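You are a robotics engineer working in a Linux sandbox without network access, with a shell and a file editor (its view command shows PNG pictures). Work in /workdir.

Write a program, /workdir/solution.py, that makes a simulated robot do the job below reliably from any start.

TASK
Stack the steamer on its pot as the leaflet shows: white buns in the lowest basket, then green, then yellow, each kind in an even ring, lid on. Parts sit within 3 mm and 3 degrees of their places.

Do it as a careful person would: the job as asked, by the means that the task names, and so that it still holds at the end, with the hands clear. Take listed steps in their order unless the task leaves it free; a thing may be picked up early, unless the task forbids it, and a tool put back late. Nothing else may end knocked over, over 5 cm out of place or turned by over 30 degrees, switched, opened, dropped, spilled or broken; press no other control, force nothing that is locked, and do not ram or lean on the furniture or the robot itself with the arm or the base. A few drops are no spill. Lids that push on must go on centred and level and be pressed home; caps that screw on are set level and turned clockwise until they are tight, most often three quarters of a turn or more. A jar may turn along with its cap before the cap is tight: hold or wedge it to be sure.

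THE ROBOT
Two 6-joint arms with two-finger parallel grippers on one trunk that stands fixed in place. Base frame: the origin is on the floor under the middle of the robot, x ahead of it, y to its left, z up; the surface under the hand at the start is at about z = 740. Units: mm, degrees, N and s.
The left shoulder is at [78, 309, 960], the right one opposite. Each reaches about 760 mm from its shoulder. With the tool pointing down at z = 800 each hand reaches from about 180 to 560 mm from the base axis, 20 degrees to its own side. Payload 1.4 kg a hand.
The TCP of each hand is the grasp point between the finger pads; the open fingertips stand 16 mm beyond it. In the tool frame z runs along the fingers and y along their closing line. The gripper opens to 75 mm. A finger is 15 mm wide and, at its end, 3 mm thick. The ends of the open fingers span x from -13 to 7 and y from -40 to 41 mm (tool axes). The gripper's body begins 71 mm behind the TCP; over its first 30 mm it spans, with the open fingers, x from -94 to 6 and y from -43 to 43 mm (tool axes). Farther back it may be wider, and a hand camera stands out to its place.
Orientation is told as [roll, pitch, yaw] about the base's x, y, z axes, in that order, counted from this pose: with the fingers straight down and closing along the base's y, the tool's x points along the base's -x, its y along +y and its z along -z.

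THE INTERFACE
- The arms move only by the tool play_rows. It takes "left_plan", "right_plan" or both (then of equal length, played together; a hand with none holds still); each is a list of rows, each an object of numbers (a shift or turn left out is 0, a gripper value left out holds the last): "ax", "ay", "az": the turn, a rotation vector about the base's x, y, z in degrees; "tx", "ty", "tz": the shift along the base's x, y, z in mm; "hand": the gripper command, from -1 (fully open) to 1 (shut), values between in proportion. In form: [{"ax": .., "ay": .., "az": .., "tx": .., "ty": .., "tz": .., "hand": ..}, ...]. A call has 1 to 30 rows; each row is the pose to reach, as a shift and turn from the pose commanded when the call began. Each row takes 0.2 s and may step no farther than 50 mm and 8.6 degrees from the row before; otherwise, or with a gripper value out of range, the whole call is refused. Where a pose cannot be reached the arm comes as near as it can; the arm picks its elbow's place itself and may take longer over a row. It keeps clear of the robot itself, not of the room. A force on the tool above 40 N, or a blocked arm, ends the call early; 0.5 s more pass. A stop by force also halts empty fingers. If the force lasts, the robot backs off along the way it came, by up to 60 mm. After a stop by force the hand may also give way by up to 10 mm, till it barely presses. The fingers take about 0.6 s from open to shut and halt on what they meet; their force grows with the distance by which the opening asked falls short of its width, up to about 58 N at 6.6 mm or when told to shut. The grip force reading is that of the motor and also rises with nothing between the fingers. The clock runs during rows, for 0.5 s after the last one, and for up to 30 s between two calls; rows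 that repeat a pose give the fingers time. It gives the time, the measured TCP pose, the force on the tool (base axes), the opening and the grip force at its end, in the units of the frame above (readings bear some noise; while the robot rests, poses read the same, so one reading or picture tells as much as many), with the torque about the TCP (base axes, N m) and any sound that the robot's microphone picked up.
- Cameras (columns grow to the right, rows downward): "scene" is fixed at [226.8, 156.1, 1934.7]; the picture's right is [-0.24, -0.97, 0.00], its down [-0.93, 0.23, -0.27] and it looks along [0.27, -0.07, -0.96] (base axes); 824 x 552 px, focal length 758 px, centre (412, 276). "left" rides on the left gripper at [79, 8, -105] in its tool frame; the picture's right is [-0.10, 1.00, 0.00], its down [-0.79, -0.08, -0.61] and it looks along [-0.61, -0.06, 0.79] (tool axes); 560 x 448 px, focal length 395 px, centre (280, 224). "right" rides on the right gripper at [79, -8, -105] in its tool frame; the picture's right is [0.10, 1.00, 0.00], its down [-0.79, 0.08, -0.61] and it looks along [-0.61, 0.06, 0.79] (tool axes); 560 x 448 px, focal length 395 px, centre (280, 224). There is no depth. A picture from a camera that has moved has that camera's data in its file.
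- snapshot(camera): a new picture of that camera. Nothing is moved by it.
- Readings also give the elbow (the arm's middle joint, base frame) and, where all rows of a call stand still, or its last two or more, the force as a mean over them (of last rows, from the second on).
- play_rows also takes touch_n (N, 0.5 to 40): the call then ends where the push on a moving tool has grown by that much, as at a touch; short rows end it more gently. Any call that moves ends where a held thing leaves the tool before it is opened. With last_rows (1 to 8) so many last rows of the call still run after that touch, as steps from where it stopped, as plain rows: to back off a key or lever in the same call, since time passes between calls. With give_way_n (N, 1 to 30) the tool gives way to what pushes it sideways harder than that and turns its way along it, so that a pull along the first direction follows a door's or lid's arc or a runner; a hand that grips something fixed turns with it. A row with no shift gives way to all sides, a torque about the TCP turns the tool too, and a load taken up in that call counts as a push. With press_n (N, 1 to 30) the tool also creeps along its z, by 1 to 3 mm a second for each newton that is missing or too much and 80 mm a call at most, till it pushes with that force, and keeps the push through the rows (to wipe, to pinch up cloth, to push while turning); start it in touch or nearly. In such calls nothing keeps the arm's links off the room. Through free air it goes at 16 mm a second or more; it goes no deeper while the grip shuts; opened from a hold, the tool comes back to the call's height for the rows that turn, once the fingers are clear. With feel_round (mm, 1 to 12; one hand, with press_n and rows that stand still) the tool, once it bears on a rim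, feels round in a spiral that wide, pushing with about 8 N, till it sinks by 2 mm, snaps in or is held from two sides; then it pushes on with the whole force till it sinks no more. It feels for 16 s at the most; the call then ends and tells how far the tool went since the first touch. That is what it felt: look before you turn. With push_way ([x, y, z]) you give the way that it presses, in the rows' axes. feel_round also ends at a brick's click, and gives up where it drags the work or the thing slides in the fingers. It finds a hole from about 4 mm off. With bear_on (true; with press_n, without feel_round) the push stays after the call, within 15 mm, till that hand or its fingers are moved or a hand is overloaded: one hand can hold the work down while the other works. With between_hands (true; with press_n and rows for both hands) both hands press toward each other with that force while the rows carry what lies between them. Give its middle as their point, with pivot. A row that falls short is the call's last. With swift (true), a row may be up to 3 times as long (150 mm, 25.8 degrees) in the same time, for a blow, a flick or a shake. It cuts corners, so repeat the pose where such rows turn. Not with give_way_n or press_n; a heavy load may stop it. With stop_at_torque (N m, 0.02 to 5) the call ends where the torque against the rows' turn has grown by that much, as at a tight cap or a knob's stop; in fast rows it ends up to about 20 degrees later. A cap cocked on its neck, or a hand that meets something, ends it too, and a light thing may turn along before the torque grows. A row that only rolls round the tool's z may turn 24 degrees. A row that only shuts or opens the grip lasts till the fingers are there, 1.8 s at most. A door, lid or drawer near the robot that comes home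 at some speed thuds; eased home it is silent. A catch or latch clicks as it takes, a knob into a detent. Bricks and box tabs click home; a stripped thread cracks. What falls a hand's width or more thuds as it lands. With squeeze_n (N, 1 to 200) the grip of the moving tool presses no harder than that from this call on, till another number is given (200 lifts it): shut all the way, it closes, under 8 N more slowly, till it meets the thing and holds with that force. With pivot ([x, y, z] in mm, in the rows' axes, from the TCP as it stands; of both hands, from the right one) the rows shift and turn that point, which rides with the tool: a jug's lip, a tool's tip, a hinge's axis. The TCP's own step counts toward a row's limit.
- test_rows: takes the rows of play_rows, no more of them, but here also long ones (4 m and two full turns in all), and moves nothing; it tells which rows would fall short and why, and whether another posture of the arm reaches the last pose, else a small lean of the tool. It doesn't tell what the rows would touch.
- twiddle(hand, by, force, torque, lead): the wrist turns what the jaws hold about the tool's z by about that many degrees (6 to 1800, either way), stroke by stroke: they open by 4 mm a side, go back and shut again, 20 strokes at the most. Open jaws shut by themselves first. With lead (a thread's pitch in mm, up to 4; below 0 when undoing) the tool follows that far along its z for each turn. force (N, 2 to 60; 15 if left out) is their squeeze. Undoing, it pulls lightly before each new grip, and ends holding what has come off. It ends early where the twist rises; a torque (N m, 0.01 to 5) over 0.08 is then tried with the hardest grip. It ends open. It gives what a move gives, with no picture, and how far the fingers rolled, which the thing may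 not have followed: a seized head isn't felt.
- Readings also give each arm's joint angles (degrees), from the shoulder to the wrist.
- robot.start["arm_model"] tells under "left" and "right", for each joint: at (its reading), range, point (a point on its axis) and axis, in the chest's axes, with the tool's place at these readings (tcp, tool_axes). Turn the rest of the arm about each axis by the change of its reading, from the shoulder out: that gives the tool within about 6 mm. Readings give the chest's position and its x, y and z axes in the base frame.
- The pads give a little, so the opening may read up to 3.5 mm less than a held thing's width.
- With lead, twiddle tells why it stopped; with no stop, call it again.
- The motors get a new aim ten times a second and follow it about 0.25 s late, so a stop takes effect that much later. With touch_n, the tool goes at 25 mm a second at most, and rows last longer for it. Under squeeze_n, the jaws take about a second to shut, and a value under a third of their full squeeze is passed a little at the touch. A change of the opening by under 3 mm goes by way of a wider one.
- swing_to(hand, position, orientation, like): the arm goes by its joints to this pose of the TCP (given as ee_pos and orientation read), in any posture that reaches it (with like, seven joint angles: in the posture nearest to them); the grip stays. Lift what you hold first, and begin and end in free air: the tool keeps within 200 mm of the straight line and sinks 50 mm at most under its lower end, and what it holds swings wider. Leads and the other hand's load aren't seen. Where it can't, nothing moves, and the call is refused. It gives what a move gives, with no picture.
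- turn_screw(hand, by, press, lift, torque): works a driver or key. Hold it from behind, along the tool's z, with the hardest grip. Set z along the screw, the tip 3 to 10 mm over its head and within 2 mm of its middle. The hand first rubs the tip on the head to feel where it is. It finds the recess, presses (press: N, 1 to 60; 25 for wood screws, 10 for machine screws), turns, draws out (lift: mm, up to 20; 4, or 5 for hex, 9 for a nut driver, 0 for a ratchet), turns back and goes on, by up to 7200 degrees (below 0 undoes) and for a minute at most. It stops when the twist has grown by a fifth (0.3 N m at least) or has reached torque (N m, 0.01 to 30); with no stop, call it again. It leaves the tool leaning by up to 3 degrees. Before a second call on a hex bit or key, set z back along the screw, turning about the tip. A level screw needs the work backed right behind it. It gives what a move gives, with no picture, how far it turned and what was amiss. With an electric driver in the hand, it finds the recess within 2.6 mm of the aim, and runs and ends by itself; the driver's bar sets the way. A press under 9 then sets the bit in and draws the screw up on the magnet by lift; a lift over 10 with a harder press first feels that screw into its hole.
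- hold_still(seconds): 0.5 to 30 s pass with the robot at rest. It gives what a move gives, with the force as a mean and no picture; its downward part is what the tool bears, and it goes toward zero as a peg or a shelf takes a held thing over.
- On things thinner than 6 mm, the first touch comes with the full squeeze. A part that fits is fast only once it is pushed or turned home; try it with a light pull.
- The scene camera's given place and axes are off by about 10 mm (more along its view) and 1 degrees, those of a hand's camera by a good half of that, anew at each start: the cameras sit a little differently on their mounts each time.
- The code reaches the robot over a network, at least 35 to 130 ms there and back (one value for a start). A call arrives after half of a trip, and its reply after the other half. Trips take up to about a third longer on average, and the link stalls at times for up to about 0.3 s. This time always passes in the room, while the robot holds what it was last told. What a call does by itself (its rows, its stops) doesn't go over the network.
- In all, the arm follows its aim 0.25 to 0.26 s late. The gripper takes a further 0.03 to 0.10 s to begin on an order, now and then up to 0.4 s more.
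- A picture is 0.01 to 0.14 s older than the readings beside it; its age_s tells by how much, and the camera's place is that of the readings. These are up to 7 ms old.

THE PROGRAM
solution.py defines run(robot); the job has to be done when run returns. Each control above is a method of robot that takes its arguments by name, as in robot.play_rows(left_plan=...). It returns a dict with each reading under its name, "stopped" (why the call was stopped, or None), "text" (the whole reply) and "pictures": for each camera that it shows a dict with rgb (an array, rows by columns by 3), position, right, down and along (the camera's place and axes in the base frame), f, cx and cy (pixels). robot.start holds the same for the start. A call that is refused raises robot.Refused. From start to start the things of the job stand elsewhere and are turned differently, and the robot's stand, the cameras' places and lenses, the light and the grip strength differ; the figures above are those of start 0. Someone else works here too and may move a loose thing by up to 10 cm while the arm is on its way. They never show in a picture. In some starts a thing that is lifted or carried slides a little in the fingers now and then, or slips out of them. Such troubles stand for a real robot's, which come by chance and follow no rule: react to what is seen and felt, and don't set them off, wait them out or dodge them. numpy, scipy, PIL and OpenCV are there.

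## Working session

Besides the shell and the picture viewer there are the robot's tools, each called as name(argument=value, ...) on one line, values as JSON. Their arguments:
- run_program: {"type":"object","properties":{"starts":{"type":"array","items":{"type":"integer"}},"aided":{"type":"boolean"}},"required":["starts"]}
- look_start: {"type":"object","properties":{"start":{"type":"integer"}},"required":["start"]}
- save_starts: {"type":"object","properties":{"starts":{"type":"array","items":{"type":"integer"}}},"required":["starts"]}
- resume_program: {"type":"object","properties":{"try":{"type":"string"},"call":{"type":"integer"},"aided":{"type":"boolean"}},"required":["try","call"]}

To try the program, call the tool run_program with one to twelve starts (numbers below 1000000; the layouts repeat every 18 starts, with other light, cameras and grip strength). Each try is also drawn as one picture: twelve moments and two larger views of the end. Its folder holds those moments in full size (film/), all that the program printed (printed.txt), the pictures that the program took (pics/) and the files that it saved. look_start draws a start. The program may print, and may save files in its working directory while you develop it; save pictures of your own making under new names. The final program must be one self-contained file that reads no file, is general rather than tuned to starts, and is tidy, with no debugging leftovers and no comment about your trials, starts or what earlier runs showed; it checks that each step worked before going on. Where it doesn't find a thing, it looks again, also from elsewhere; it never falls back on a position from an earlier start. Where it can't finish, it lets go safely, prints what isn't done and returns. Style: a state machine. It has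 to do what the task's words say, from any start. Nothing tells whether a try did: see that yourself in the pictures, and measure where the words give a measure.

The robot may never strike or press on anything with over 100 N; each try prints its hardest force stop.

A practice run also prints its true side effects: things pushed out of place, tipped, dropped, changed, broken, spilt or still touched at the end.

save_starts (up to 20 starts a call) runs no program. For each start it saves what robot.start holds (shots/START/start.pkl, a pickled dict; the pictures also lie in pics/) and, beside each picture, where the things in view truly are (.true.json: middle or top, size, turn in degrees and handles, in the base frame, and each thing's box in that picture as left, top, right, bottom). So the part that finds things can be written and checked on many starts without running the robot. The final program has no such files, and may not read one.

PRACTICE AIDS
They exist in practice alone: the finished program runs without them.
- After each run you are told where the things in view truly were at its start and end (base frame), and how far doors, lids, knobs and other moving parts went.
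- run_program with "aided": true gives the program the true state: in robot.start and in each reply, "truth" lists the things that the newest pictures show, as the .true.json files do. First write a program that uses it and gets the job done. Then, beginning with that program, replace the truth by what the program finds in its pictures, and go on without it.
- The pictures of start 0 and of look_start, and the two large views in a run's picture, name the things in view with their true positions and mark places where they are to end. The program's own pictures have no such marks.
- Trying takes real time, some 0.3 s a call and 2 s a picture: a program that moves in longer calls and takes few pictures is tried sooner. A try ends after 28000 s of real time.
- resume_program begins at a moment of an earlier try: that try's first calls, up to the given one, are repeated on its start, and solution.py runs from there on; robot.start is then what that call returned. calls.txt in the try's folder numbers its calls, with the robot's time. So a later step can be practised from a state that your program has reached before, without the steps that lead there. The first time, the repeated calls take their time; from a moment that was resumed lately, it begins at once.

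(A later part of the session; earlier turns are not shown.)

```bash
cd /workdir; sed -n 255,300p dev/src/h_job.py; cat dev/src/g_plan.py
```

```text
                return self.choose
        self.world.forget(pot)
        raise Trouble("the pot and its handles do not show")

    def choose(self):
        """Picks the next part, the hand and the grip."""
        world, left = self.world, self.hands["left"]
        if self.setbacks > MOST_SETBACKS or self.dead_ends > MOST_DEAD_ENDS or self.takes > MOST_TAKES:
            return self.give_up
        if self.stack_lost:
            return self.find_stack
        if set(world.missing()) - set(self.sought):
            return self.search
        if world.top is None and world.of_kind("pot"):
            return self.measure_pot
        if world.top and world.top.kind == "lid":
            return self.finish
        goal, things = self.next_goal() if world.top else (None, [])
        things.sort(key=lambda thing: thing.apart(left.kinematics.base) * (-1 if thing.kind in OUTLINES else 1))
        for self.thing in things:
            if self.thing.doubted and not world.in_stack(self.thing.middle):
                return self.examine
        sound = [thing for thing in things if not (thing.doubted or thing.tipped)]
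        for least in (2.5, 1.0, -0.5):
            options = chain(((thing, self.direct(thing, goal, least)) for thing in sound),
                            ((thing, self.relay(thing, goal, least)) for thing in sound[::-1]
                             if least < 0 or not world.in_stack(thing.middle)),
                            ((thing, self.righting(thing, least)) for thing in things if thing not in sound))
            for thing, plan in options:
                if plan:
                    return self._chosen(thing, *plan)
        world.forget(*things)
        self.sought, self.dead_ends = [], self.dead_ends + 1
        raise Trouble("the next part is not found or cannot be gripped")

    def _chosen(self, thing, name, grip, goal):
        self.use(name)
        if goal.kind in OUTLINES and goal.base and thing.apart(goal.middle) < 5:
            # The arm errs in part as it did the last time at that place.
            again = self.goal.base and np.linalg.norm(goal.offset - self.goal.offset) < 9
            miss = (thing.middle - goal.middle) @ about(2, goal.base.yaw) * [1, 1, 0]
            self.aim_off = np.clip(self.aim_off - 0.4 * miss, -1.5, 1.5) if again else np.zeros(3)
            self.replaced.append(goal.offset)
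        elif goal.kind in OUTLINES or goal.kind != (self.goal and self.goal.kind):
            self.aim_off = np.zeros(3)
        self.thing, self.grip, self.goal = thing, grip, goal


# ---------------------------------------------------------------- planning

YAWS = np.arange(0, 360, 6.0)[:, None]
OPEN_TO_TAKE = {"white": 50.0, "green": 50.0, "yellow": 48.0, "basket": 22.0, "lid": 30.0}
OPEN_TO_LEAVE = {"white": 40.0, "green": 40.0, "yellow": 40.0, "basket": 22.0, "lid": 30.0}
GRIPPED = {"white": 33.0, "green": 33.0, "yellow": 31.0, "basket": 6.0, "lid": 8.0}
SQUEEZE = {"white": 10, "green": 10, "yellow": 10, "basket": 40, "lid": 40}


def grips(kind, yaw, strained):
    """Ways to hold an upright part, by tool heading and variant: TCP from its middle, tool axes, awkwardness."""
    if kind == "lid":
        lean, roll = (grid.ravel() for grid in np.meshgrid(np.arange(-15, 31, 5.0), np.arange(-40, 41, 5.0)))
        axes = tool_axes(yaw + np.array([[90.0], [-90.0]]), lean, roll)
        return (LID_BAR - LID_EDGE) * UP - axes @ PADS, axes, 0.03 * abs(lean) + 0.03 * abs(roll)
    if kind == "basket":
        lean, side = (grid.ravel() for grid in np.meshgrid(np.arange(10, 36, 5.0), [1, -1]))
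        axes = tool_axes(YAWS, lean)
        depth = 22.0
        pad_middle = depth * (np.tan(np.radians(39.5 - lean)) - np.tan(np.radians(lean))) / 2
        offsets = (np.mean(BASKET_RIM) * side[:, None] * axes[..., 1] - depth * UP - axes @ [-1, 0, 16]
                   - pad_middle[:, None] * heading(YAWS))
        return offsets, axes, 0.06 * abs(lean - 20)
    # Leaning fingers reach past the bun's axis. At the end of the reach, a higher grip keeps the camera off the table.
    stances = [(lean, 0, 4 * ramp(lean, 15, 45)) for lean in np.r_[-35, -30, -23, -16, -10:46:5, 48:56:2.5]]
    stances += [(lean, higher, past) for lean in np.arange(53, 62, 2.0)
                for higher, past in ([(3, 4), (6, 4), (9, 4), (3, 1), (6, 1)] if strained else [(3, 4)])]
    lean, higher, past, roll = np.array([(*stance, roll) for stance in stances
                                         for roll in ([0] if kind == "yellow" else [0, -7, 7])]).T
    axes = tool_axes(YAWS, lean, roll)
    offsets = (WAISTS[kind] - BUN_MIDDLE + higher[:, None]) * UP - axes @ [0, 0, 10.5] + past[:, None] * heading(YAWS)
    lowest = (axes[..., 2, :] @ finger_points(OPEN_TO_TAKE[kind]).T).min(-1) + offsets[..., 2] + BUN_MIDDLE
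    offsets[..., 2] += np.maximum(2.8 - lowest, 0)
    awkward = 0.02 * abs(lean - 10) + 0.1 * np.maximum(-10 - lean, 0) + 0.25 * higher
    return offsets, axes, awkward + (lean > 50) * (4 - past)


def overhang(points, radii, margin):
    """How far each set of balls has to go forward to rise past the robot's plate by a margin."""
    under = (points[..., 2] - radii < PLATE_TOP) & (abs(points[..., 1]) < PLATE_SIDE + margin)
    return (under * (PLATE_FRONT + margin + radii - points[..., 0])).max(-1, initial=0)


def berth_at(world, point):
    """The room that a hand leaves to the stack while it works at a point, or None where it works in the stack."""
    return None if world.in_stack(point) else 10.0


def rate(world, hand, kind, point, positions, axes, widths, without):
    """Merit and clearance of tool poses for a part at a point, which are reached from straight above."""
    rise = rise_at(world, kind, point)
    angles, ease = hand.model.solve(positions, axes)
    ease = np.minimum(ease, hand.model.solve(positions + rise * UP, axes)[1])
    clear, risk = np.full(ease.shape, -99.0), 0.004 * abs(angles[..., 5])
    reached = ease > 1
    if reached.any():
        body = hand.body(angles[reached], widths)
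        clear[reached] = world.clearance(*body, without, rise, berth_at(world, point))
        risk[reached] += 0.05 * world.by_leaflet(body[0]).max(-1) + 0.04 * overhang(*body[:2], 32)
    return -6 * np.exp(-clear / 2.5) - 4 * np.exp(-np.maximum(ease, 0) / 8) - risk, clear


def rise_at(world, kind, point):
    """How far above its place a part is brought before it is lowered."""
    if kind not in OUTLINES:
        return 26.0
    return BASKET_DEPTH + 10 if world.in_stack(point) else 40.0


def opening_at(world, kind, point):
    return OPEN_TO_LEAVE[kind] + 2 if kind in OUTLINES and world.in_stack(point) else OPEN_TO_TAKE[kind]


def plan_grip(world, hand, thing, middle, goal, goal_yaw, least, upright):
    """The best grip on a thing at middle with which it can be set down at goal, a given line of it being upright.

    It is the TCP from the middle, the tool's axes and that line, or None.
    """
    kind = thing.kind
    offsets, axes, awkward = grips(kind, thing.yaw, least < 2)
    tilt = tilt_to(upright)
    taking, clear = rate(world, hand, kind, middle, middle + offsets @ tilt.T, tilt @ axes,
                         (opening_at(world, kind, middle), GRIPPED[kind]), thing)
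    taking[clear < least] = -np.inf
    taking -= world.hidden(middle + offsets @ tilt.T + 40 * UP + tilt @ axes @ hand.mount[0], middle)
    failures = sum(np.einsum("...ij,ij", tilt @ axes, failed) > 2.7 for failed in thing.failed_grips)
    taking -= np.where(failures > 1, np.inf, 5 * failures)
    if kind in OUTLINES:
        askew = abs((tilt @ axes)[..., 1] @ thing.axis)
        taking -= np.where((askew > 0.2) & (upright[2] < 1), np.inf, 9 * askew)
    if np.isinf(taking).all():
        return None
    leaving = []
    for spin in [0] if goal_yaw is None else goal_yaw - thing.yaw + np.array([0, 180]):
        spun = about(2, spin)
        merit, clear = rate(world, hand, kind, goal, goal + offsets @ spun.T + UP, spun @ axes,
                            OPEN_TO_LEAVE[kind], thing)
        leaving.append(np.where(clear < least, -np.inf, merit))
    total = taking + (leaving[0].max(0) if goal_yaw is None else np.maximum(*leaving)) - awkward
    best = np.unravel_index(np.argmax(total), total.shape)
    return None if np.isinf(total[best]) else (tilt @ offsets[best], tilt @ axes[best], upright)


def plan_set_down(world, hand, goal, goal_yaw):
    """The best heading at which to set the held part down at goal, or None."""
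    hold = hand.hold
    yaws = np.arange(0, 360, 3.0) if goal_yaw is None else goal_yaw + np.array([0, 180.0])
    axes = about(2, yaws) @ hold.axes.T
    merit, clear = rate(world, hand, hold.kind, goal, goal + UP - axes @ hold.middle, axes,
                        OPEN_TO_LEAVE[hold.kind], None)
    merit -= 0.002 * np.linalg.norm(rotvec_of(axes @ hand.pose[1].T), axis=1)
    best = np.argmax(merit)
    dbg('  set-down yaw', yaws[best], 'clear', clear[best].round(1), 'tool', tool_text(axes[best]))  #DBG
    return yaws[best] if clear[best] > -2 else None


def viewpoints(world, hand, point, distance, slant, way=np.zeros(3)):
    """Some readings at which a point shows clear of the fingers, from about that distance, slant and way."""
    yaw, lean, roll, away = (grid.ravel() for grid in np.meshgrid(
        np.arange(0, 360, 10.0), np.arange(-22, 41, 7.0), [0, -12, 12.0], distance * np.array([0.9, 1, 1.15])))
    axes = tool_axes(yaw, lean, roll)
    aside = -0.3 * np.sign(hand.hold.middle[1]) if hand.hold and hand.hold.kind == "basket" else 0.0
    sight = axes @ hand.mount[1] @ unit(np.array([aside, -0.29, 1]))
    angles, ease = hand.model.solve(point - away[:, None] * sight - axes @ hand.mount[0], axes)
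    merit = (-abs(np.degrees(np.arccos(-sight[:, 2])) - slant) / 10 - 4 * abs(away / distance - 1)
             - abs(angles - hand.angles).sum(1) / 150 - 9 * world.hidden(point - away[:, None] * sight, point)
             + 3 * sight @ way)
    for unreached in hand.unreached:
        ease[abs(angles - unreached)[:, :3].max(1) < 8] = 0
    order = np.flatnonzero(ease > 5)[np.argsort(-merit[ease > 5])][:500]
    if len(order):
        body = hand.body(angles[order], 75.0, hand.hold)
        off_leaflet = world.by_leaflet(body[0]).max(1) <= np.clip(world.by_leaflet(point) - 50, 0, 50)
        over_table = (abs(body[0][..., 1]) + body[1]).max(1) < max(ROOM_SIDE, abs(point[1]) + 30)
        order = order[(world.clearance(*body) > 20) & off_leaflet & over_table]
    return [angles[order[rank]] for rank in (0, 5, 25, 100) if rank < len(order)]


def peeps(world, hand, view, position, axes, up):
    """Some readings beside and above a tool pose from which much of the stack's rim shows past the held part."""
    shifts = np.array([far * heading(way) + (up + more) * UP for far in np.arange(0, 201 + up, 15.0)
                       for way in np.arange(0, 360, 20.0) for more in (0, 30, 60)])
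    rim = world.top.middle + rim_points(BASKET_RIM[1], 0)
    now = hand.pose
    shown = view.sees(now[0] + (rim - position - shifts[:, None]) @ axes @ now[1].T).mean(1)
    angles, ease = hand.model.solve(position + shifts, np.broadcast_to(axes, (len(shifts), 3, 3)))
    merit = np.minimum(shown, 0.8 if up else 0.55) - np.linalg.norm(shifts, axis=1) / 500
    order = np.flatnonzero((ease > 0.5) & (shown > 0.35))
    order = order[np.argsort(-merit[order])][:60]
    if len(order):
        order = order[world.clearance(*hand.body(angles[order], hand.width, hand.hold)) > 12]
    if len(order): dbg('  peep', shifts[order[0]].round(), shown[order[0]])  #DBG
    return angles[order[::15]]


def column(hand, angles, top, pull, margin):
    """Readings that raise the tool to a height.

    It comes out from under the robot's plate, draws in where the reach ends and leans where a joint does.
    """
    position, axes = hand.model.tool(angles)
    position = position + [overhang(*hand.body(angles, hand.width, hand.hold)[:2], margin), 0, 0]
    heights = np.linspace(position[2], top, int((top - position[2]) / 25) + 2)[1:]
    inward = unit((hand.kinematics.base - position) * [1, 1, 0])
    stops = position * [1, 1, 0] + heights[:, None, None] * UP + np.arange(0, 300, 8.0)[:, None] * inward
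    options = hand.model.solve(stops, axes)[0]
    first = np.argmax(options[..., 2] > 14, axis=1)
    raised = [*options[np.arange(len(heights)), first], options[-1, first[-1]:][:pull // 8 + 1][-1]]
    return [angles, *np.clip(raised, *hand.kinematics.limits.T)]


def route(world, hand, goal):
    """A path of readings up, across and down that keeps clear of the things, or None."""
    start = hand.angles
    lowest = max(hand.model.tool(angles)[0][2] for angles in (start, goal))
    best, best_score = None, -np.inf
    for rise, style in product((0, 25, 55, 90, 130, 180, 240), ((0, 35), (100, 35), (0, 15))):
        up, down = (column(hand, angles, lowest + rise, *style) for angles in (start, goal))
        stops = np.array(up + down[::-1])
        path = np.vstack([np.linspace(a, b, int(abs(b - a).max() / 1.5) + 2)[:-1]
                          for a, b in zip(stops, stops[1:])] + [goal])
        clear = world.clearance(*hand.body(path, hand.width, hand.hold))
        gone = np.r_[0, np.cumsum(np.linalg.norm(np.diff(hand.model.tool(path)[0], axis=0), axis=1))]
        # Near its ends a path need not be much clearer than they are.
        score, least = ((clear - np.minimum(most, np.minimum(
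            clear[0] + gain * gone, clear[-1] + gain * (gone[-1] - gone)) - 2)).min() for most, gain in ((22, 0.25), (8, 0.1)))
        if least > -2 and score > best_score:
            best, best_score = path, score
        if score >= 0:
            break
    if best_score < -4: dbg('  route score', round(best_score, 1))  #DBG
    return best
```

```bash
cd /workdir; cat dev/src/f_world.py
```

```text
# ---------------------------------------------------------------- the things on the table

class Thing:
    """A part whose middle (for the round parts, that of the top edge) and heading the belief tracks.

    A bun is doubted while it may be a false find or may lie tipped.
    """

    def __init__(self, belief, kind, middle):
        self.belief, self.kind, self.axis = belief, kind, UP
        self.failed_grips, self.plain_headings, self.sightings, self.doubted = [], 0, 0, False
        self.indices = belief.add(np.r_[middle, 0], [100, 100, 30, 500])

    @property
    def middle(self):
        return self.belief.mean[self.indices[:3]]

    @property
    def yaw(self):
        return self.belief.mean[self.indices[3]]

    @property
    def tipped(self):
        return self.kind in OUTLINES and self.axis[2] < 1

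    def apart(self, point):
        return np.linalg.norm((self.middle - point)[..., :2], axis=-1)

    def suppose(self, middle, yaw):
        """Takes in where a hand has just left it."""
        self.belief.correct(self.indices, lambda values: values - np.r_[middle, yaw], np.diag([4, 4, 3, 6.0]) ** 2)

    def stands_at(self, z, spread):
        """Takes in the height of the surface under it; returns whether that agrees with the pictures."""
        middle = z + height_of_middle(self.kind, self.axis)
        return self.belief.correct(self.indices[2:3], lambda values: values - middle, np.eye(1) * spread ** 2, 12) < 12


class Sighting:
    """A fit in its camera's own frame, so that it stays true while the belief changes."""

    def __init__(self, hand, view, kind, fit, yaw=None):
        self.hand, self.angles, self.kind = hand, hand.angles, kind
        self.place, self.axis = (fit.origin - view.position) @ view.axes, fit.axis @ view.axes
        self.heading = None if yaw is None else heading(yaw) @ view.axes
        self.plain = self.place[2] < 330 and unit(view.position - fit.origin)[2] > 0.65
        self.telling = kind in OUTLINES or fit.seen > (0.45 if self.plain else 0.7)
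        size = 3 if kind in OUTLINES else 6
        frame = np.kron(np.eye(size // 3), view.axes)
        known = fit.information[:size, :size] + np.diag([1e-3, 1e-3, 1e-3, 1, 1, 1][:size])
        self.noise = frame.T @ np.linalg.inv(known) @ frame + np.diag(([0.04] * 3 + [3e-6] * 3)[:size])
        self.noise[:3, :3] += np.outer(self.place, self.place) * (0.008 if kind in OUTLINES else 0.002) ** 2

    @property
    def middle(self):
        position, axes = self.hand.camera(self.angles)
        return position + axes @ self.place

    @property
    def upward(self):
        return self.hand.camera(self.angles)[1] @ self.axis

    def correct(self, thing, gate=25.0):
        """Corrects the belief by this sighting of a thing, unless the two disagree."""
        level = len(self.noise) == 6 and thing.axis[2] == 1
        size = 6 if level else 3

        def misfit(values):
            position, axes = self.hand.camera(self.angles, values[:, :-4])
            shift = np.einsum("ni,nij->nj", values[:, -4:-1] - position, axes) - self.place
            return np.c_[shift, np.cross(self.axis, axes[:, 2])] if level else shift

        def misturn(values):
            way = self.hand.camera(self.angles, values[:, :-4])[1] @ self.heading
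            turned = np.degrees(np.arctan2(way[:, 1], way[:, 0])) - values[:, -1]
            return (wrap(turned[0], 180) + wrap(turned - turned[0], 180))[:, None]

        indices = np.r_[self.hand.model.indices, thing.indices]
        surprise = thing.belief.correct(indices, misfit, self.noise[:size, :size], gate)
        if surprise > gate:
            dbg('   surprise', thing.kind, np.round(thing.middle, 1), np.round(self.middle - thing.middle, 1), round(surprise), np.round(self.upward, 3))  #DBG
            return False
        thing.sightings += 1
        if self.heading is not None:
            noise = np.eye(1) * (0.3 if self.plain else 4.0) ** 2
            thing.plain_headings += self.plain
            if thing.belief.correct(indices, misturn, noise, 20) > 20:
                dbg('   turned', thing.kind, thing.yaw, misturn(thing.belief.mean[indices][None]))  #DBG
                thing.belief.loosen(thing.indices[3:], 20.0)
                thing.belief.correct(indices, misturn, noise)
        return True


def outside(beyond, above):
    """Distance from a solid, given how far beside it and how far above it a point is."""
    return np.hypot(np.maximum(beyond, 0), np.maximum(above, 0)) + np.minimum(np.maximum(beyond, above), 0)


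class World:
    """What is known of the table: trays, loose things, and the top part of the stack."""

    CELL = 4.0
    CELLS = np.stack(np.broadcast_arrays(np.arange(100, 900, CELL)[None], np.arange(-720, 860, CELL)[:, None],
                                         TABLE_Z + TRAY_HEIGHT / 2), -1)

    def __init__(self):
        self.belief = Belief()
        self.things, self.trays = [], []
        self.top, self.layers = None, 0
        # The pot's (x, y, heading) in the frame of the stack's top part.
        self.pot_in_top = np.zeros(3)
        self.table, self.blocked = np.zeros(self.CELLS.shape[:2]), []

    def of_kind(self, kind):
        return [thing for thing in self.things if thing.kind == kind and thing is not self.top]

    def add(self, kind, middle):
        self.things.append(Thing(self.belief, kind, middle))
        return self.things[-1]

    def forget(self, *things):
        self.things = [thing for thing in self.things if thing not in things]

    def in_stack(self, point):
        return self.top is not None and self.top.apart(point) < BASKET_RIM[0]

    def on_top(self):
        """The things that lie in or on the top part of the stack."""
        return [thing for thing in self.things if thing is not self.top and self.in_stack(thing.middle)]

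    def uncovered(self):
        """All things but the top of the stack while a basket or the lid lies on it."""
        covered = any(thing.kind in RIMS for thing in self.on_top())
        return [thing for thing in self.things if not (covered and thing is self.top)]

    def shortfall(self, kind):
        """How many parts of a kind that are not covered yet have no known place."""
        counts = {bun: count for bun, count, _ in LAYERS[max(self.layers - 1, 0):]}
        counts.update(pot=self.top is None, basket=len(LAYERS) - self.layers, lid=self.layers <= len(LAYERS))
        return max(counts.get(kind, 0), 0) - len(self.of_kind(kind))

    def missing(self):
        return [kind for kind in MIDDLES if self.shortfall(kind) > 0]

    def pile_on(self, thing, pot):
        """Makes a part, in whose frame the pot is given, the top of the stack and forgets what it covers."""
        self.forget(self.top, *(other for other in self.on_top() if other is not thing))
        self.top, self.layers, self.pot_in_top = thing, self.layers + 1, pot

    # -- surfaces

    def map_surfaces(self, views):
        """Finds the trays and the bare table in several views."""
        tray, table, weight = np.zeros((3,) + self.table.shape)
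        for view in views:
            light, red, yellow = np.moveaxis(view.sample(view.colours, view.project(self.CELLS)), -1, 0)
            sure = view.sees(self.CELLS) * (np.linalg.norm(self.CELLS - view.position, axis=-1) / 400) ** -4
            tray += sure * ((red < -0.09) & (abs(yellow) < 0.2))
            table += sure * ((abs(red) < 0.07) & (abs(yellow) < 0.12) & (light > -0.7))
            weight += sure
        self.table = table / (weight + 0.02)
        votes = ((tray - table) / (weight + 0.02)).astype(np.float32)
        side, pivot = int(TRAY_SIDE / self.CELL), (votes.shape[1] / 2, votes.shape[0] / 2)
        self.trays = []
        while len(self.trays) < 2:
            options = []
            for yaw in np.arange(-45, 45, 1.0):
                back = cv2.getRotationMatrix2D(pivot, -yaw, 1.0)
                back[:, 2] -= back[:, :2] @ [100, 0]
                turned = cv2.warpAffine(votes, back, (votes.shape[1] + 200, votes.shape[0]),
                                        flags=cv2.INTER_LINEAR | cv2.WARP_INVERSE_MAP)
                _, best, _, at = cv2.minMaxLoc(cv2.blur(turned, (side, side)))
                options.append((best, yaw, back @ np.r_[at, 1]))
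            best, yaw, at = max(options, key=lambda option: option[0])
            if best < 0.08:
                break
            self.trays.append((self.CELLS[0, 0] + np.r_[at * self.CELL, 0], about(2, yaw)))
            votes[self.beyond_tray(self.CELLS, self.trays[-1]) < 15] = -1

    @staticmethod
    def beyond_tray(points, tray):
        return abs((points - tray[0]) @ tray[1][:, :2]).max(-1) - TRAY_SIDE / 2

    def surface(self, point):
        """The height of what a thing stands on at a place, and how sure that is."""
        if self.in_stack(point):
            return self.top.middle[2] - BASKET_DEPTH, 0.6
        beyond = min((self.beyond_tray(point, tray) for tray in self.trays), default=0.0)
        if abs(beyond) < 8:
            return TABLE_Z + TRAY_FLOOR / 2, 2.5
        return TABLE_Z + TRAY_FLOOR * (beyond < 0), 0.5

    def bare(self, point, radius):
        """Whether a part of some radius can stand at a place on the table or on a tray."""
        beyond = min((self.beyond_tray(point, tray) for tray in self.trays), default=np.inf)
        table = self.table[np.linalg.norm((self.CELLS - point)[..., :2], axis=-1) < radius + 23].mean()
        return (all(np.hypot(*(point - other)[:2]) > radius + 40 for other in self.blocked)
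                and ((beyond < -radius - 25 and table < 0.25) or (beyond > radius + 20 and table > 0.8)))

    def by_leaflet(self, points):
        """How deep points lie in the room where the leaflet may stand, which leans back behind the pot."""
        pots = [self.top] if self.top else self.of_kind("pot")
        x, y, z = np.moveaxis(points - np.r_[pots[0].middle[:2] if pots else (500, 130), TABLE_Z], -1, 0)
        return np.maximum(x - 150 - 0.3 * z, 0) * (abs(y) < 360) * (z < 330)

    def solids(self, without, berth):
        """Upright rings and discs as (centre, inner radius, outer radius, top, rounding).

        Baskets are hollow where no berth is asked for, which is kept from the stack.
        """
        for thing in self.things:
            middle = thing.middle
            if thing is without:
                continue
            if thing.kind == "yellow" or thing.tipped:
                yield middle, -99, 11, middle[2] + 11, 5
            elif thing.kind in OUTLINES:
                yield middle, -99, 0, middle[2] - 2.5, 16.8
            elif thing.kind == "basket":
                inner = BASKET_RIM[0] if berth is None else -99
                yield middle, inner, BASKET_RIM[1], middle[2], berth if berth and thing is self.top else 0
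            elif thing.kind == "lid":
                yield middle, -99, BASKET_RIM[1], middle[2] + 4, 0
                yield middle, -99, 24, middle[2] + LID_HEIGHT - LID_EDGE, 0
            if thing.kind == "pot" or thing is self.top:
                yield middle, *POT_RIM, TABLE_Z + POT_HEIGHT, (berth or 0) / 2
                for handle in middle + 92 * heading(thing.yaw + np.array([-12, 12, 168, 192])):
                    yield handle, -99, 18, TABLE_Z + POT_HEIGHT - POT_HANDLE_DROP, 5 + (berth or 0) / 2

    def clearance(self, points, radii, arms, without=None, rise=0.0, berth=0.0):
        """The least distance of each set of balls, which may yet rise, from the things.

        Flat surfaces count as twice as far.
        """
        trunk = outside(points[..., 0] - TRUNK_FRONT, abs(points[..., 1]) - TRUNK_SIDE) - radii
        plate = outside(outside(points[..., 0] - PLATE_FRONT, abs(points[..., 1]) - PLATE_SIDE),
                        np.maximum(points[..., 2] - PLATE_TOP, PLATE_BOTTOM - rise - points[..., 2])) - radii - 12
        gaps = np.minimum(np.minimum(trunk, plate), 2 * (points[..., 2] - TABLE_Z - radii))
        low, high = (bound(points.reshape(-1, 3), axis=0) for bound in (np.min, np.max))
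        for tray in self.trays:
            beyond = self.beyond_tray(points, tray)
            floor = 2 * (outside(beyond, points[..., 2] - TABLE_Z - TRAY_FLOOR) - radii)
            rim = outside(abs(beyond + 4) - 5, points[..., 2] - TABLE_Z - TRAY_HEIGHT) - radii
            gaps = np.minimum(gaps, np.minimum(floor, rim))
        for centre, inner, outer, top, rounding in [*arms, *self.solids(without, berth)]:
            if np.all(abs(np.clip(centre, low, high) - centre)[:2] < outer + 60) and low[2] < top + 80:
                radius = np.hypot(points[..., 0] - centre[0], points[..., 1] - centre[1])
                beyond = np.maximum(inner - radius, radius - outer)
                gaps = np.minimum(gaps, outside(beyond, points[..., 2] - top) - rounding - radii)
        return gaps.min(-1)

    # -- seeing

    def hidden(self, eyes, points):
        """Whether the robot's plate or the stack stands between eyes and points beside it."""
        line = points + np.multiply.outer(np.linspace(0, 1, 30), eyes - points)
        x, y, z = np.moveaxis(line, -1, 0)
        blocked = (x < PLATE_FRONT + 8) & (abs(y) < PLATE_SIDE) & (z > PLATE_BOTTOM - 8) & (z < PLATE_TOP + 8)
        if self.top:
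            blocked |= ((self.top.apart(line) < POT_RIM[1] + 10) & (z < self.top.middle[2])
                        & (self.top.apart(points) > POT_RIM[1] + 10))
        return blocked.any(0)

    def shows(self, view, points):
        """Whether a view would show buns at these points well."""
        whole = view.sees(points[:, None] + rim_points(25, 0, 6)).all(1)
        return whole & (np.linalg.norm(points - view.position, axis=1) < 450) & ~self.hidden(view.position, points)

    def see(self, hand, view, wide=False, lost=()):
        """Updates the belief from a view; returns the things that it shows. Buns of lost kinds may lie tipped."""
        sightings = []
        for thing in self.uncovered():
            if thing.kind in RIMS and view.sees(thing.middle + rim_points(BASKET_RIM[1], 0)).mean() > 0.3:
                sightings += self._sight_known(hand, view, thing)
        if wide:
            sightings += self._sight_others(hand, view, sightings)
        seen = self._take_in(sightings, view)
        hand.aim(view)

        def in_the_open(point):
            return (130 < point[0] < 800 and np.linalg.norm(point - view.position) < 650
                    and all(thing.apart(point) > 70 for thing in self.things if thing.kind in RIMS))

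        seen += self._take_in([Sighting(hand, view, kind, fit) for kind in OUTLINES for fit in find_buns(
            view, kind, TABLE_Z + TRAY_FLOOR / 2, in_the_open, self.of_kind(kind), kind in lost)], view)
        hand.aim(view)
        return seen

    def see_inside(self, hand, view, kind, lost):
        """Updates the buns of a kind in the top basket; returns those that the view shows."""
        view = view.within(self.top.middle + rim_points(BASKET_RIM[0] + 1, 0, 48))
        fits = find_buns(view, kind, self.top.middle[2] - BASKET_DEPTH, self.in_stack, self.of_kind(kind),
                         self.shortfall(kind) > 0 or kind in lost, inside=True)
        return self._take_in([Sighting(hand, view, kind, fit) for fit in fits], view)

    def see_pot(self, view, thing, trust):
        """The pot's (x, y, heading) in the frame of a part on the stack, and whether a view showed its handles."""
        top = self.top
        offset = top.middle + about(2, top.yaw) @ np.r_[self.pot_in_top[:2], 0] - thing.middle
        expected = np.r_[offset[:2], top.yaw + self.pot_in_top[2]]
        fit = self._rim(view, thing.kind, thing.middle, UP, 0.5)
        found = fit and pot_under(view, fit, thing.middle[2] - TABLE_Z - POT_HEIGHT, expected)
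        dbg('  pot', thing.kind, self.layers, 'expected', expected.round(1), 'found', None if found is None else found.round(1), 'yaw', round(thing.yaw, 1))  #DBG
        x, y, yaw = expected if found is None else expected + trust * (found - expected)
        return np.r_[([x, y, 0] @ about(2, thing.yaw))[:2], wrap(yaw - thing.yaw, 180)], found is not None

    @staticmethod
    def _rim(view, kind, middle, axis, least_seen):
        for reach in (14.0, 28.0):
            fit = fit_rim(view, RIMS[kind], middle, axis, reach)
            if fit.seen < least_seen or fit.support > 0.72 or np.linalg.norm(middle - view.position) > 280:
                break
        if fit.seen < least_seen or fit.support < 0.72:
            return None
        rings = np.vstack([circle(view, fit, radius)[0] for radius in (np.mean(RIMS[kind]), RIMS[kind][0] - 4)])
        yellow = np.percentile(view.sample(view.colours, view.project(rings))[view.sees(rings), 2], 70)
        return fit if (yellow < 0.11) == (kind == "pot") else None

    def _sight_known(self, hand, view, thing):
        fit = self._rim(view, thing.kind, thing.middle, thing.axis, 0.28)
        if fit is None or abs(fit.origin[2] - thing.middle[2]) > 20:
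            return []
        return [Sighting(hand, view, thing.kind, fit, YAW_FINDERS[thing.kind](view, fit))]

    def _sight_others(self, hand, view, known):
        """Searches the whole view for the stack's top, for a part on it, and for baskets and the lid on the table."""
        levels, found = [("pot", TABLE_Z + POT_HEIGHT)], []
        if self.top:
            following = "basket" if self.layers < len(LAYERS) else "lid"
            levels = [(self.top.kind, self.top.middle[2]), (following, self.top.middle[2] + MIDDLES[following] - FOOT)]
        for kind, z in levels + [(kind, TABLE_Z + TRAY_FLOOR / 2 + MIDDLES[kind]) for kind in ("basket", "lid")]:
            spots = islice(rim_spots(view, RIMS[kind], z, view.on_plane(np.array([280, 150.0]), z), 280), 40)
            for spot in islice((spot for spot in spots if all(
                    np.linalg.norm((spot - other.middle)[:2]) > 100 for other in known + found)), 5):
                fit = self._rim(view, kind, spot, UP, 0.5)
                if fit and abs(fit.origin[2] - z) < 35 and (kind == "lid") == (weave_yaw(view, fit) is not None):
                    found.append(Sighting(hand, view, kind, fit, YAW_FINDERS[kind](view, fit)))
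        return found

    def _common_shift(self, sightings):
        """The shift that brings the most sightings onto known things, a short one being favoured."""
        shifts = np.reshape([thing.middle - middle for kind, middle in [(one.kind, one.middle) for one in sightings]
                             for thing in self.things if thing.kind == kind], (-1, 3))
        options = np.vstack([np.zeros(3), shifts])
        votes = np.exp(-np.square(options[:, None] - shifts).sum(-1) / 15 ** 2).sum(1)
        return options[np.argmax(votes - np.linalg.norm(options, axis=1) / 25)]

    def _take_in(self, sightings, view):
        """Matches sightings with known things, the nearest first; the others are moved or new things."""
        seen, doubtful = [], []

        def nearest(sighting, shift=0.0):
            middle = sighting.middle + shift
            return min(((np.linalg.norm((thing.middle - middle) * [1, 1, 2]), thing) for thing in self.uncovered()
                        if thing.kind == sighting.kind and thing not in seen),
                       key=lambda pair: pair[0], default=(np.inf, None))

        while sightings:
            shift = 0.0 if seen else self._common_shift(sightings)
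            sighting = min(sightings, key=lambda one: nearest(one, shift)[0])
            sightings.remove(sighting)
            distance, thing = nearest(sighting, shift)
            if distance < 60 and sighting.correct(thing):
                seen.append(thing)
            elif sighting.telling or distance > 60:
                doubtful.append(sighting)
        for sighting in doubtful:
            distance, thing = nearest(sighting)
            if distance < 110 and self._may_have_moved(thing, sighting, distance, view):
                dbg('   moved', thing.kind, thing.middle.round(1), sighting.middle.round(1))  #DBG
                self._move(thing, sighting, distance)
                seen.append(thing)
            else:
                thing = self.add(sighting.kind, sighting.middle)
                thing.doubted = thing.kind in OUTLINES
                if self._place(thing, sighting) and all(
                        other is thing or np.linalg.norm(other.middle - thing.middle) > 20
                        for other in self.of_kind(thing.kind)):
                    seen.append(thing)
                else:
                    self.forget(thing)
        return seen

    def _may_have_moved(self, thing, sighting, distance, view):
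        if thing.kind in RIMS:
            return thing is not self.top or abs(sighting.middle[2] - thing.middle[2]) < 25
        return distance < 24 or (self.shortfall(thing.kind) <= 0 and view.sees(thing.middle[None]).all()
                                 and self.in_stack(thing.middle) == self.in_stack(sighting.middle))

    def _move(self, thing, sighting, distance):
        """Sets anew a thing that shows that far from its place; a slight miss of the stack may be the arm's."""
        riders, before, yaw = self.on_top() if thing is self.top else [], thing.middle, thing.yaw
        if thing is self.top:
            self.belief.loosen(thing.indices, [1.5, 1.5, 0, 0.5] if distance < 6 else [30, 30, 0, distance])
            sighting.hand.model.doubt()
        else:
            self.belief.loosen(thing.indices, [30, 30, 5, distance])
        thing.doubted |= thing.kind in OUTLINES and distance > 12
        self._place(thing, sighting)
        for rider in riders:
            self.belief.mean[rider.indices[:3]] = thing.middle + about(2, thing.yaw - yaw) @ (rider.middle - before)
            self.belief.loosen(rider.indices[:2], distance / 3)

    def _place(self, thing, sighting):
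        """Sets a new or moved thing by a sighting; returns whether such a thing can be there."""
        least_tilt = 45.0 if thing.kind in OUTLINES else 1.5
        tilted = sighting.upward[2] < np.cos(np.radians(least_tilt)) and self.trays and thing.kind != "pot"
        thing.axis = sighting.upward if tilted and thing is not self.top else UP
        if not sighting.correct(thing):
            return False
        if thing.kind == "pot":
            return thing.stands_at(TABLE_Z, 0.3)
        if thing.kind in RIMS and (thing.axis[2] < 1 or self.in_stack(thing.middle)):
            return True
        z, spread = self.surface(thing.middle)
        return thing.stands_at(z, spread + 1.5 * thing.doubted)
```

```bash
cd /workdir; cat dev/src/c_parts.py; cat dev/src/a_head.py
```

```text
# ---------------------------------------------------------------- fingers, handles and slats

def fit_shape(view, shape, start, spread, reaches, polarity=1):
    """Fits numbers that give edge pixels and their normals; returns them with the share of edges found."""
    values, nudges = np.array(start, float), np.eye(len(start)) * 1e-2
    prior = 1 / np.square(spread)
    for reach in reaches:
        pixels, normals = shape(values)
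        jacobian = np.stack([((shape(values + nudge)[0] - pixels) * normals).sum(1) for nudge in nudges], 1) / 1e-2
        offsets, quality = colour_edge(view, pixels, normals, reach, polarity)
        step = np.zeros(len(values))
        for scale in np.geomspace(max(reach / 2, 1.0), max(reach / 5, 0.6), 4):
            weight = quality / (1 + ((offsets - jacobian @ step) / scale) ** 2) ** 2 / (2 * scale ** 2)
            step = np.linalg.solve(jacobian.T @ (jacobian * weight[:, None]) + np.diag(prior),
                                   jacobian.T @ (weight * offsets) - prior * (values - start))
        values = values + step
    return values, float(np.mean(quality * (abs(offsets - jacobian @ step) < 1.3)))


def along(corners, counts):
    """Points spread over the sides of an open polygon, with each side's direction."""
    shares = [np.arange(1, count + 1)[:, None] / (count + 1) for count in counts]
    sides = np.diff(corners, axis=0)
    points = np.vstack([corner + share * side for corner, share, side in zip(corners, shares, sides)])
    return points, np.repeat(unit(sides), counts, axis=0)


def finger_edges(width):
    halves = [along(FINGER_EDGE * [1, side, 1] + [0, side * width / 2, 0], (10, 8, 2, 4, 8)) for side in (1, -1)]
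    return np.vstack([halves[0][0], halves[1][0]]), np.vstack([halves[0][1], -halves[1][1]])


def fit_mount(view, width):
    """A camera's true place and axes on its hand, from a view posed in the tool's frame."""
    points, directions = finger_edges(width)

    def shape(values):
        moved = [view.project(p @ turn(values[3:]).T + values[:3]) for p in (points, points + 0.01 * directions)]
        return moved[0], unit(moved[1] - moved[0])[:, ::-1] * [-1, 1]

    normals, light = shape(np.zeros(6))[1], view.light
    wide, deep = np.arange(-18, 18.1, 0.9), np.arange(-15, 15.1, 2.5)
    shifts = np.stack(np.meshgrid(wide, wide, deep), -1).reshape(-1, 3) @ view.axes.T
    pixels = view.project(points + shifts[:, None])
    contrast = np.tanh(2 * (view.sample(light, pixels + 3 * normals) - view.sample(light, pixels - 3 * normals)))
    start = np.r_[shifts[np.argmax(contrast.sum(1))], 0, 0, 0]
    values, support = fit_shape(view, shape, start, (5, 5, 5, 0.4, 0.4, 0.4), (7, 4, 3, 2, 2))
    return (view.position - values[:3]) @ turn(values[3:]), turn(values[3:]).T @ view.axes, support


def hand_hulls(width):
    """Convex sets of tool points that cover what a hand's camera sees of the hand."""
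    waist = [(6, 7.5, -11), (6, 0, -11), (-30, 0, -11)]
    root = [(6, 22, -46), (6, 0, -46), (-45, 0, -29), (-45, 12, -35), (6, 26, -75), (6, 0, -75)]
    fingers = [np.vstack([part, waist]) * [1, side, 1] + [0, side * width / 2, 0]
               for part in (FINGER_EDGE[2:5], root) for side in (1, -1)]
    body = np.array([(x, y, z) for x, z in ((-62, -32), (-62, -85), (6, -85)) for y in (-90, 90)], float)
    return fingers + [body]


def tube_edges(view, points, directions, radius):
    """Both edges of a tube in the picture, with their outward normals."""
    outward = unit(np.cross(directions, points - view.position))
    points, outward = np.vstack([points, points]), np.vstack([outward, -outward])
    pixels = view.project(points + radius * outward)
    return pixels, unit(view.project(points + (radius + 0.1) * outward) - pixels)


def tube_contrast(view, points, directions, radius):
    """How much darker than its surroundings a tube is just inside both its edges, up to 1."""
    pixels, normals = tube_edges(view, points, directions, radius)
    outside, inside = (view.sample(view.light, pixels + side * normals) for side in (2.0, -2.0))
    return np.tanh((outside - inside) / 0.12).reshape(2, -1).min(0)


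def handles(yaw, start, reach, half, corner):
    """The middle lines of the pot's two U-shaped handles, from the middle of its rim, with their directions."""
    bends = np.arange(15, 90, 15.0)
    points = np.vstack([np.linspace([start, half, 0], [reach - corner, half, 0], 6),
                        [reach - corner, half - corner, 0] + corner * heading(90 - bends),
                        np.linspace([reach, half - corner, 0], [reach, 0, 0], 4)[:-1]])
    ways = heading(-np.r_[np.zeros(6), bends, np.full(3, 90.0)])
    points, ways = (np.vstack([v * [x, y, 1] for x in (1, -1) for y in (1, -1)]) @ about(2, yaw).T
                    for v in (points, ways))
    return points - POT_HANDLE_DROP * UP, ways


def pot_yaw(view, fit):
    """Heading of the line through the pot's handles, or None where they do not show."""
    def placed(yaw):
        line, ways = handles(yaw, **POT_HANDLE)
        points = fit.origin + line
        over_rim = view.on_plane(view.project(points), fit.origin[2]) - fit.origin
        return points, ways, view.sees(points) & (np.linalg.norm(over_rim, axis=1) > POT_RIM[1] + 5)

    def outlined(yaw):
        points, ways, shown = placed(yaw)
        return (tube_contrast(view, points, ways, POT_HANDLE_TUBE) * shown).sum()

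    yaw = max(np.arange(0, 180, 1.0), key=outlined)
    shown = placed(yaw)[2]
    if outlined(yaw) < 6.0 or shown.sum() < 20:
        return None

    def shape(values):
        points, ways, _ = placed(values[0])
        return tube_edges(view, points[shown], ways[shown], values[1])

    values, support = fit_shape(view, shape, (yaw, POT_HANDLE_TUBE), (2.0, 0.2), (3, 2, 2))
    return values[0] if support > 0.5 else None


def pot_under(view, fit, height, expected):
    """The pot's (x, y, heading) from a rim that lies some height over its own, or None where no handle shows."""
    level = tilt_to(fit.axis)

    def placed(values):
        line, ways = handles(values[2], **POT_HANDLE)
        return line + [values[0], values[1], -height], ways

    line, eye = placed(expected)[0], (view.position - fit.origin) @ level
    shares = (np.linspace(0, -height, 12) - line[0, 2]) / (eye[2] - line[0, 2])
    passing = np.linalg.norm((line + np.multiply.outer(shares, eye - line))[..., :2], axis=-1)
    shown = (passing.min(0) > BASKET_RIM[1] + 8) & (passing[-1] > POT_RIM[1] + 7) & view.sees(fit.origin + line @ level.T)
    if shown.sum() < 12:
        return None

    def shape(values):
        points, ways = (part[shown] @ level.T for part in placed(values))
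        return tube_edges(view, fit.origin + points, ways, values[3])

    values, support = fit_shape(view, shape, np.r_[expected, POT_HANDLE_TUBE], (3, 3, 2, 0.2), (5, 3, 2, 2))
    return values[:3] if support > 0.8 else None


def pattern(view, fit, depth, shows):
    """Places on a disc that lies some depth under a rim, and the fine detail of their colours.

    shows picks places, given a function that tells how far from the axis their sight lines pass a height.
    """
    steps = np.arange(-56, 56.1, 0.8)
    grid = np.stack(np.broadcast_arrays(steps[None], steps[:, None], -depth), -1)
    level = tilt_to(fit.axis)
    points, eye = fit.origin + grid @ level.T, (view.position - fit.origin) @ level

    def passing(height):
        return np.linalg.norm((grid + (eye - grid) * (height + depth) / (eye[2] + depth))[..., :2], axis=-1)

    shown = view.sees(points) & shows(passing)
    values = view.sample(view.colours, view.project(points)) * shown[..., None]
    smooth, weight = (cv2.GaussianBlur(image.astype(np.float32), (0, 0), 10) for image in (values, shown))
    return grid[shown], (values - smooth / (weight[..., None] + 1e-6))[shown].T


def across_stripes(places, detail):
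    """The heading across parallel stripes, and the share of the detail that they make up."""
    def striped(yaw):
        across = places @ heading(yaw) + 60
        low, part = across.astype(int), across % 1
        sums, counts = (np.bincount(low, w * (1 - part), 122) + np.bincount(low + 1, w * part, 122)
                        for w in (detail, 1.0))
        return (sums ** 2 / (counts + 3)).sum() / (detail ** 2).sum()

    yaw = max(np.arange(0, 180, 3.0), key=striped)
    near = np.arange(-3, 3.1, 0.5)
    yaw += max(near, key=lambda step: striped(yaw + step))
    curve = np.polyfit(near / 2, [striped(yaw + step) for step in near / 2], 2)
    return yaw + float(np.clip(-curve[1] / (2 * min(curve[0], -1e-9)), -1, 1)), curve[2]


def slat_yaw(view, fit):
    """Heading across a basket's slats, or None where they do not show."""
    places, (light, _, _) = pattern(view, fit, BASKET_DEPTH,
                                    lambda passing: (passing(-BASKET_DEPTH) < 52) & (passing(0) < 60))
    if len(places) < 3500:
        return None
    yaw, share = across_stripes(places, np.tanh(light / 0.3))
    return yaw if share > 0.6 else None


def weave_yaw(view, fit):
    """Heading across the lid's handle, from the diagonals of its weave, or None where there is no weave."""
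    places, (light, _, yellow) = pattern(view, fit, WEAVE_DEPTH, lambda passing: (passing(-WEAVE_DEPTH) < 56) & (
        np.min([passing(height) for height in (0, 12, 26)], axis=0) > 26))
    if len(places) < 2000 or light.std() > 0.13:
        return None
    yaw, share = across_stripes(places, yellow)
    wave = abs(np.mean(yellow * np.exp(2j * np.pi * (places @ heading(yaw)) / WEAVE_PERIOD))) / yellow.std()
    return yaw - WEAVE_ANGLE if share > 0.3 and wave > 0.36 else None


YAW_FINDERS = {"pot": pot_yaw, "basket": slat_yaw, "lid": weave_yaw}


def fit_held(view, kind, middle, axis):
    """Fits the rim and the wall's lower edge of a basket or lid that is near the camera and partly out of view."""
    count, (inner, outer) = 120, BASKET_RIM
    # Radius, height, the side that shows (1 toward the camera, -1 away, 0 both) and the edge's polarity.
    rings = np.array([(inner, 0, 0, 1), (outer, -BEVEL, 1, -1), (outer - BEVEL / 2, -BEVEL / 2, -1, 0),
                      (outer, FOOT + BEVEL - MIDDLES[kind], 1, 0)])

    def contour(fit):
        return [np.concatenate(parts) for parts in zip(*(circle(view, fit, *ring[:2], count) for ring in rings))]

    points, (side, polarity) = contour(Fit(middle, axis))[0], np.repeat(rings[:, 2:], count, axis=0).T
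    radial = np.cross(np.cross(axis, points - middle), axis)
    facing = (unit(radial) * unit(view.position - points)).sum(1) - 0.05
    used = (facing * side >= 0) & ((points - view.position) @ view.axes[:, 2] > 20)
    return fit_edges(view, Fit(middle, axis), lambda fit: [part[used] for part in contour(fit)],
                     lambda pixels, normals, reach: colour_edge(view, pixels, normals, reach, polarity[used]),
                     (14, 10, 6, 4, 3, 2.5), (2.0, 0.7 if kind == "basket" else 2.0, 2.0), 2.0)


def find_held(view, kind, middle, axis):
    """The best fit of a held basket or lid, in the tool's frame, where it may have slid or swung in the pads."""
    first = Fit(middle, axis)
    best, chance = fit_held(view, kind, middle, axis), np.random.default_rng(0)
    for attempt in range(360):
        if best.support > np.interp(attempt, (0, 30, 60, 240), (0.9, 0.88, 0.8, 0.72)):
            break
        base, size = [(best, 1.0), (best, 3.0), (first, 3.0 + attempt / 60)][attempt % 3]
        swung = turn(chance.normal(size=3) * size * [1.3 if kind == "lid" else 0.2, 1, 0])
        start = PADS + swung @ (base.origin - PADS) + chance.normal(size=3) * size * [0.9, 0, 0.9]
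        best = max(best, fit_held(view, kind, start, swung @ base.axis), key=lambda fit: fit.support)
    return best
"""Stacks a bamboo steamer on its pot and fills it as its leaflet shows.

The arms' readings are some degrees off, so every picture of a known part
refines a model of each arm's error, and every grasp and set-down is aimed
from a picture taken just before it. Units: mm, degrees, N.
"""
from contextlib import suppress
from copy import copy
from itertools import chain, islice, product

import cv2
import numpy as np
from scipy.spatial.transform import Rotation

UP = np.array([0.0, 0.0, 1.0])
TOOL_DOWN = np.diag([-1.0, 1.0, -1.0])
HANDS = ("left", "right")

# The parts. Outlines are (radius, height) pairs.
TABLE_Z = 740.0
TRAY_FLOOR = 4.0
POT_HEIGHT, POT_RIM = 75.0, (63.5, 81.0)
BASKET_HEIGHT, BASKET_RIM = 54.0, (64.0, 70.0)
BUN_OUTLINE = np.array([(11.1, 0), (13.8, 1.5), (15.6, 4), (16.6, 7), (16.8, 10), (16.1, 13.5),
                        (14.5, 17), (11.9, 20.6), (8.6, 23.8), (3.3, 28.7)], float)
DUMPLING_OUTLINE = np.array([(13, 0), (14.5, 2), (15.4, 7), (15.4, 25), (3, 30)], float)
OUTLINES = {"white": BUN_OUTLINE, "green": BUN_OUTLINE, "yellow": DUMPLING_OUTLINE}
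BUN_MIDDLE, FILLING_RADIUS = 13.0, 11.5
TIPPED_TILTS = {"white": (54.0, 99.0, 134.0), "green": (54.0, 99.0, 134.0), "yellow": (92.0, 158.0)}
TRAY_SIDE, TRAY_HEIGHT = 300.0, 12.0
FOOT, BASKET_DEPTH, BEVEL = 7.0, 43.0, 0.8
LID_EDGE, LID_BAR, LID_HEIGHT = 24.0, 45.5, 51.0
WEAVE_DEPTH, WEAVE_PERIOD, WEAVE_ANGLE = 2.0, 25.75, 45.0
POT_HANDLE_DROP, POT_HANDLE_TUBE = 17.2, 4.2
POT_HANDLE = dict(start=80.0, reach=107.8, half=27.9, corner=14.2)
WAISTS = {"white": 10.0, "green": 10.0, "yellow": 15.0}
RIMS = {"pot": POT_RIM, "basket": BASKET_RIM, "lid": BASKET_RIM}
MIDDLES = {"pot": POT_HEIGHT, "basket": BASKET_HEIGHT, "lid": LID_EDGE, **dict.fromkeys(OUTLINES, BUN_MIDDLE)}

# The leaflet: each basket's kind of bun, their number and their ring's radius.
LAYERS = (("white", 5, 38.2), ("green", 5, 38.2), ("yellow", 4, 34.8))

# The robot. A finger's edge is (x, thickness, z) in the tool's frame.
FINGER_EDGE = np.array([(6.1, 21.5, -45.8), (5.7, 7.5, -11.2), (6.0, 2.4, 16.1), (4.8, 0, 16),
                        (-7.9, 0, 15.8), (-45, 1.6, -29.1)])
PADS = np.array([-2.0, 0.0, 7.0])
LINK_MASSES = (1.2, 1.0, 0.5, 0.9)
ELBOW_RANGE = (6.0, 140.0)
PARKING = (36.0, 220.0, 1000.0, -3.0)
TRUNK_FRONT, TRUNK_SIDE, ROOM_SIDE = 70.0, 170.0, 660.0
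PLATE_FRONT, PLATE_SIDE, PLATE_TOP, PLATE_BOTTOM = 165.0, 445.0, 858.0, 818.0


# ---------------------------------------------------------------- geometry

def turn(rotvec):
    """Matrix of a rotation vector in degrees."""
    return Rotation.from_rotvec(rotvec, degrees=True).as_matrix()


def about(axis, degrees):
    """Matrices of turns about the x, y or z axis."""
    a = np.radians(degrees)
    i, j = (axis + 1) % 3, (axis + 2) % 3
    matrix = np.zeros(np.shape(a) + (3, 3))
    matrix[..., axis, axis] = 1
    matrix[..., i, i] = matrix[..., j, j] = np.cos(a)
    matrix[..., j, i], matrix[..., i, j] = np.sin(a), -np.sin(a)
    return matrix


def apply(matrices, vectors):
    return (matrices @ np.asarray(vectors)[..., None])[..., 0]


def rotvec_of(matrix):
    return Rotation.from_matrix(matrix).as_rotvec(degrees=True)


def tool_axes(yaw, lean, roll=0.0):
    """Tool orientation whose fingers lean from the vertical toward the heading yaw."""
    return about(2, yaw) @ about(1, -lean) @ about(0, roll) @ TOOL_DOWN


def tilt_to(axis):
    """The least turn that takes the vertical to an axis."""
    across = np.cross(UP, axis)
    return turn(np.degrees(np.arctan2(np.linalg.norm(across), axis[2])) * unit(across + 1e-12))


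def unit(v):
    return v / np.linalg.norm(v, axis=-1, keepdims=True)


def heading(degrees):
    a = np.radians(degrees)
    return np.stack([np.cos(a), np.sin(a), np.zeros_like(a)], -1)


def bearing(v):
    return float(np.degrees(np.arctan2(v[1], v[0])))


def wrap(angle, period=360.0):
    return (angle + period / 2) % period - period / 2


def ramp(x, low, high):
    return np.clip((x - low) / (high - low), 0.0, 1.0)
```

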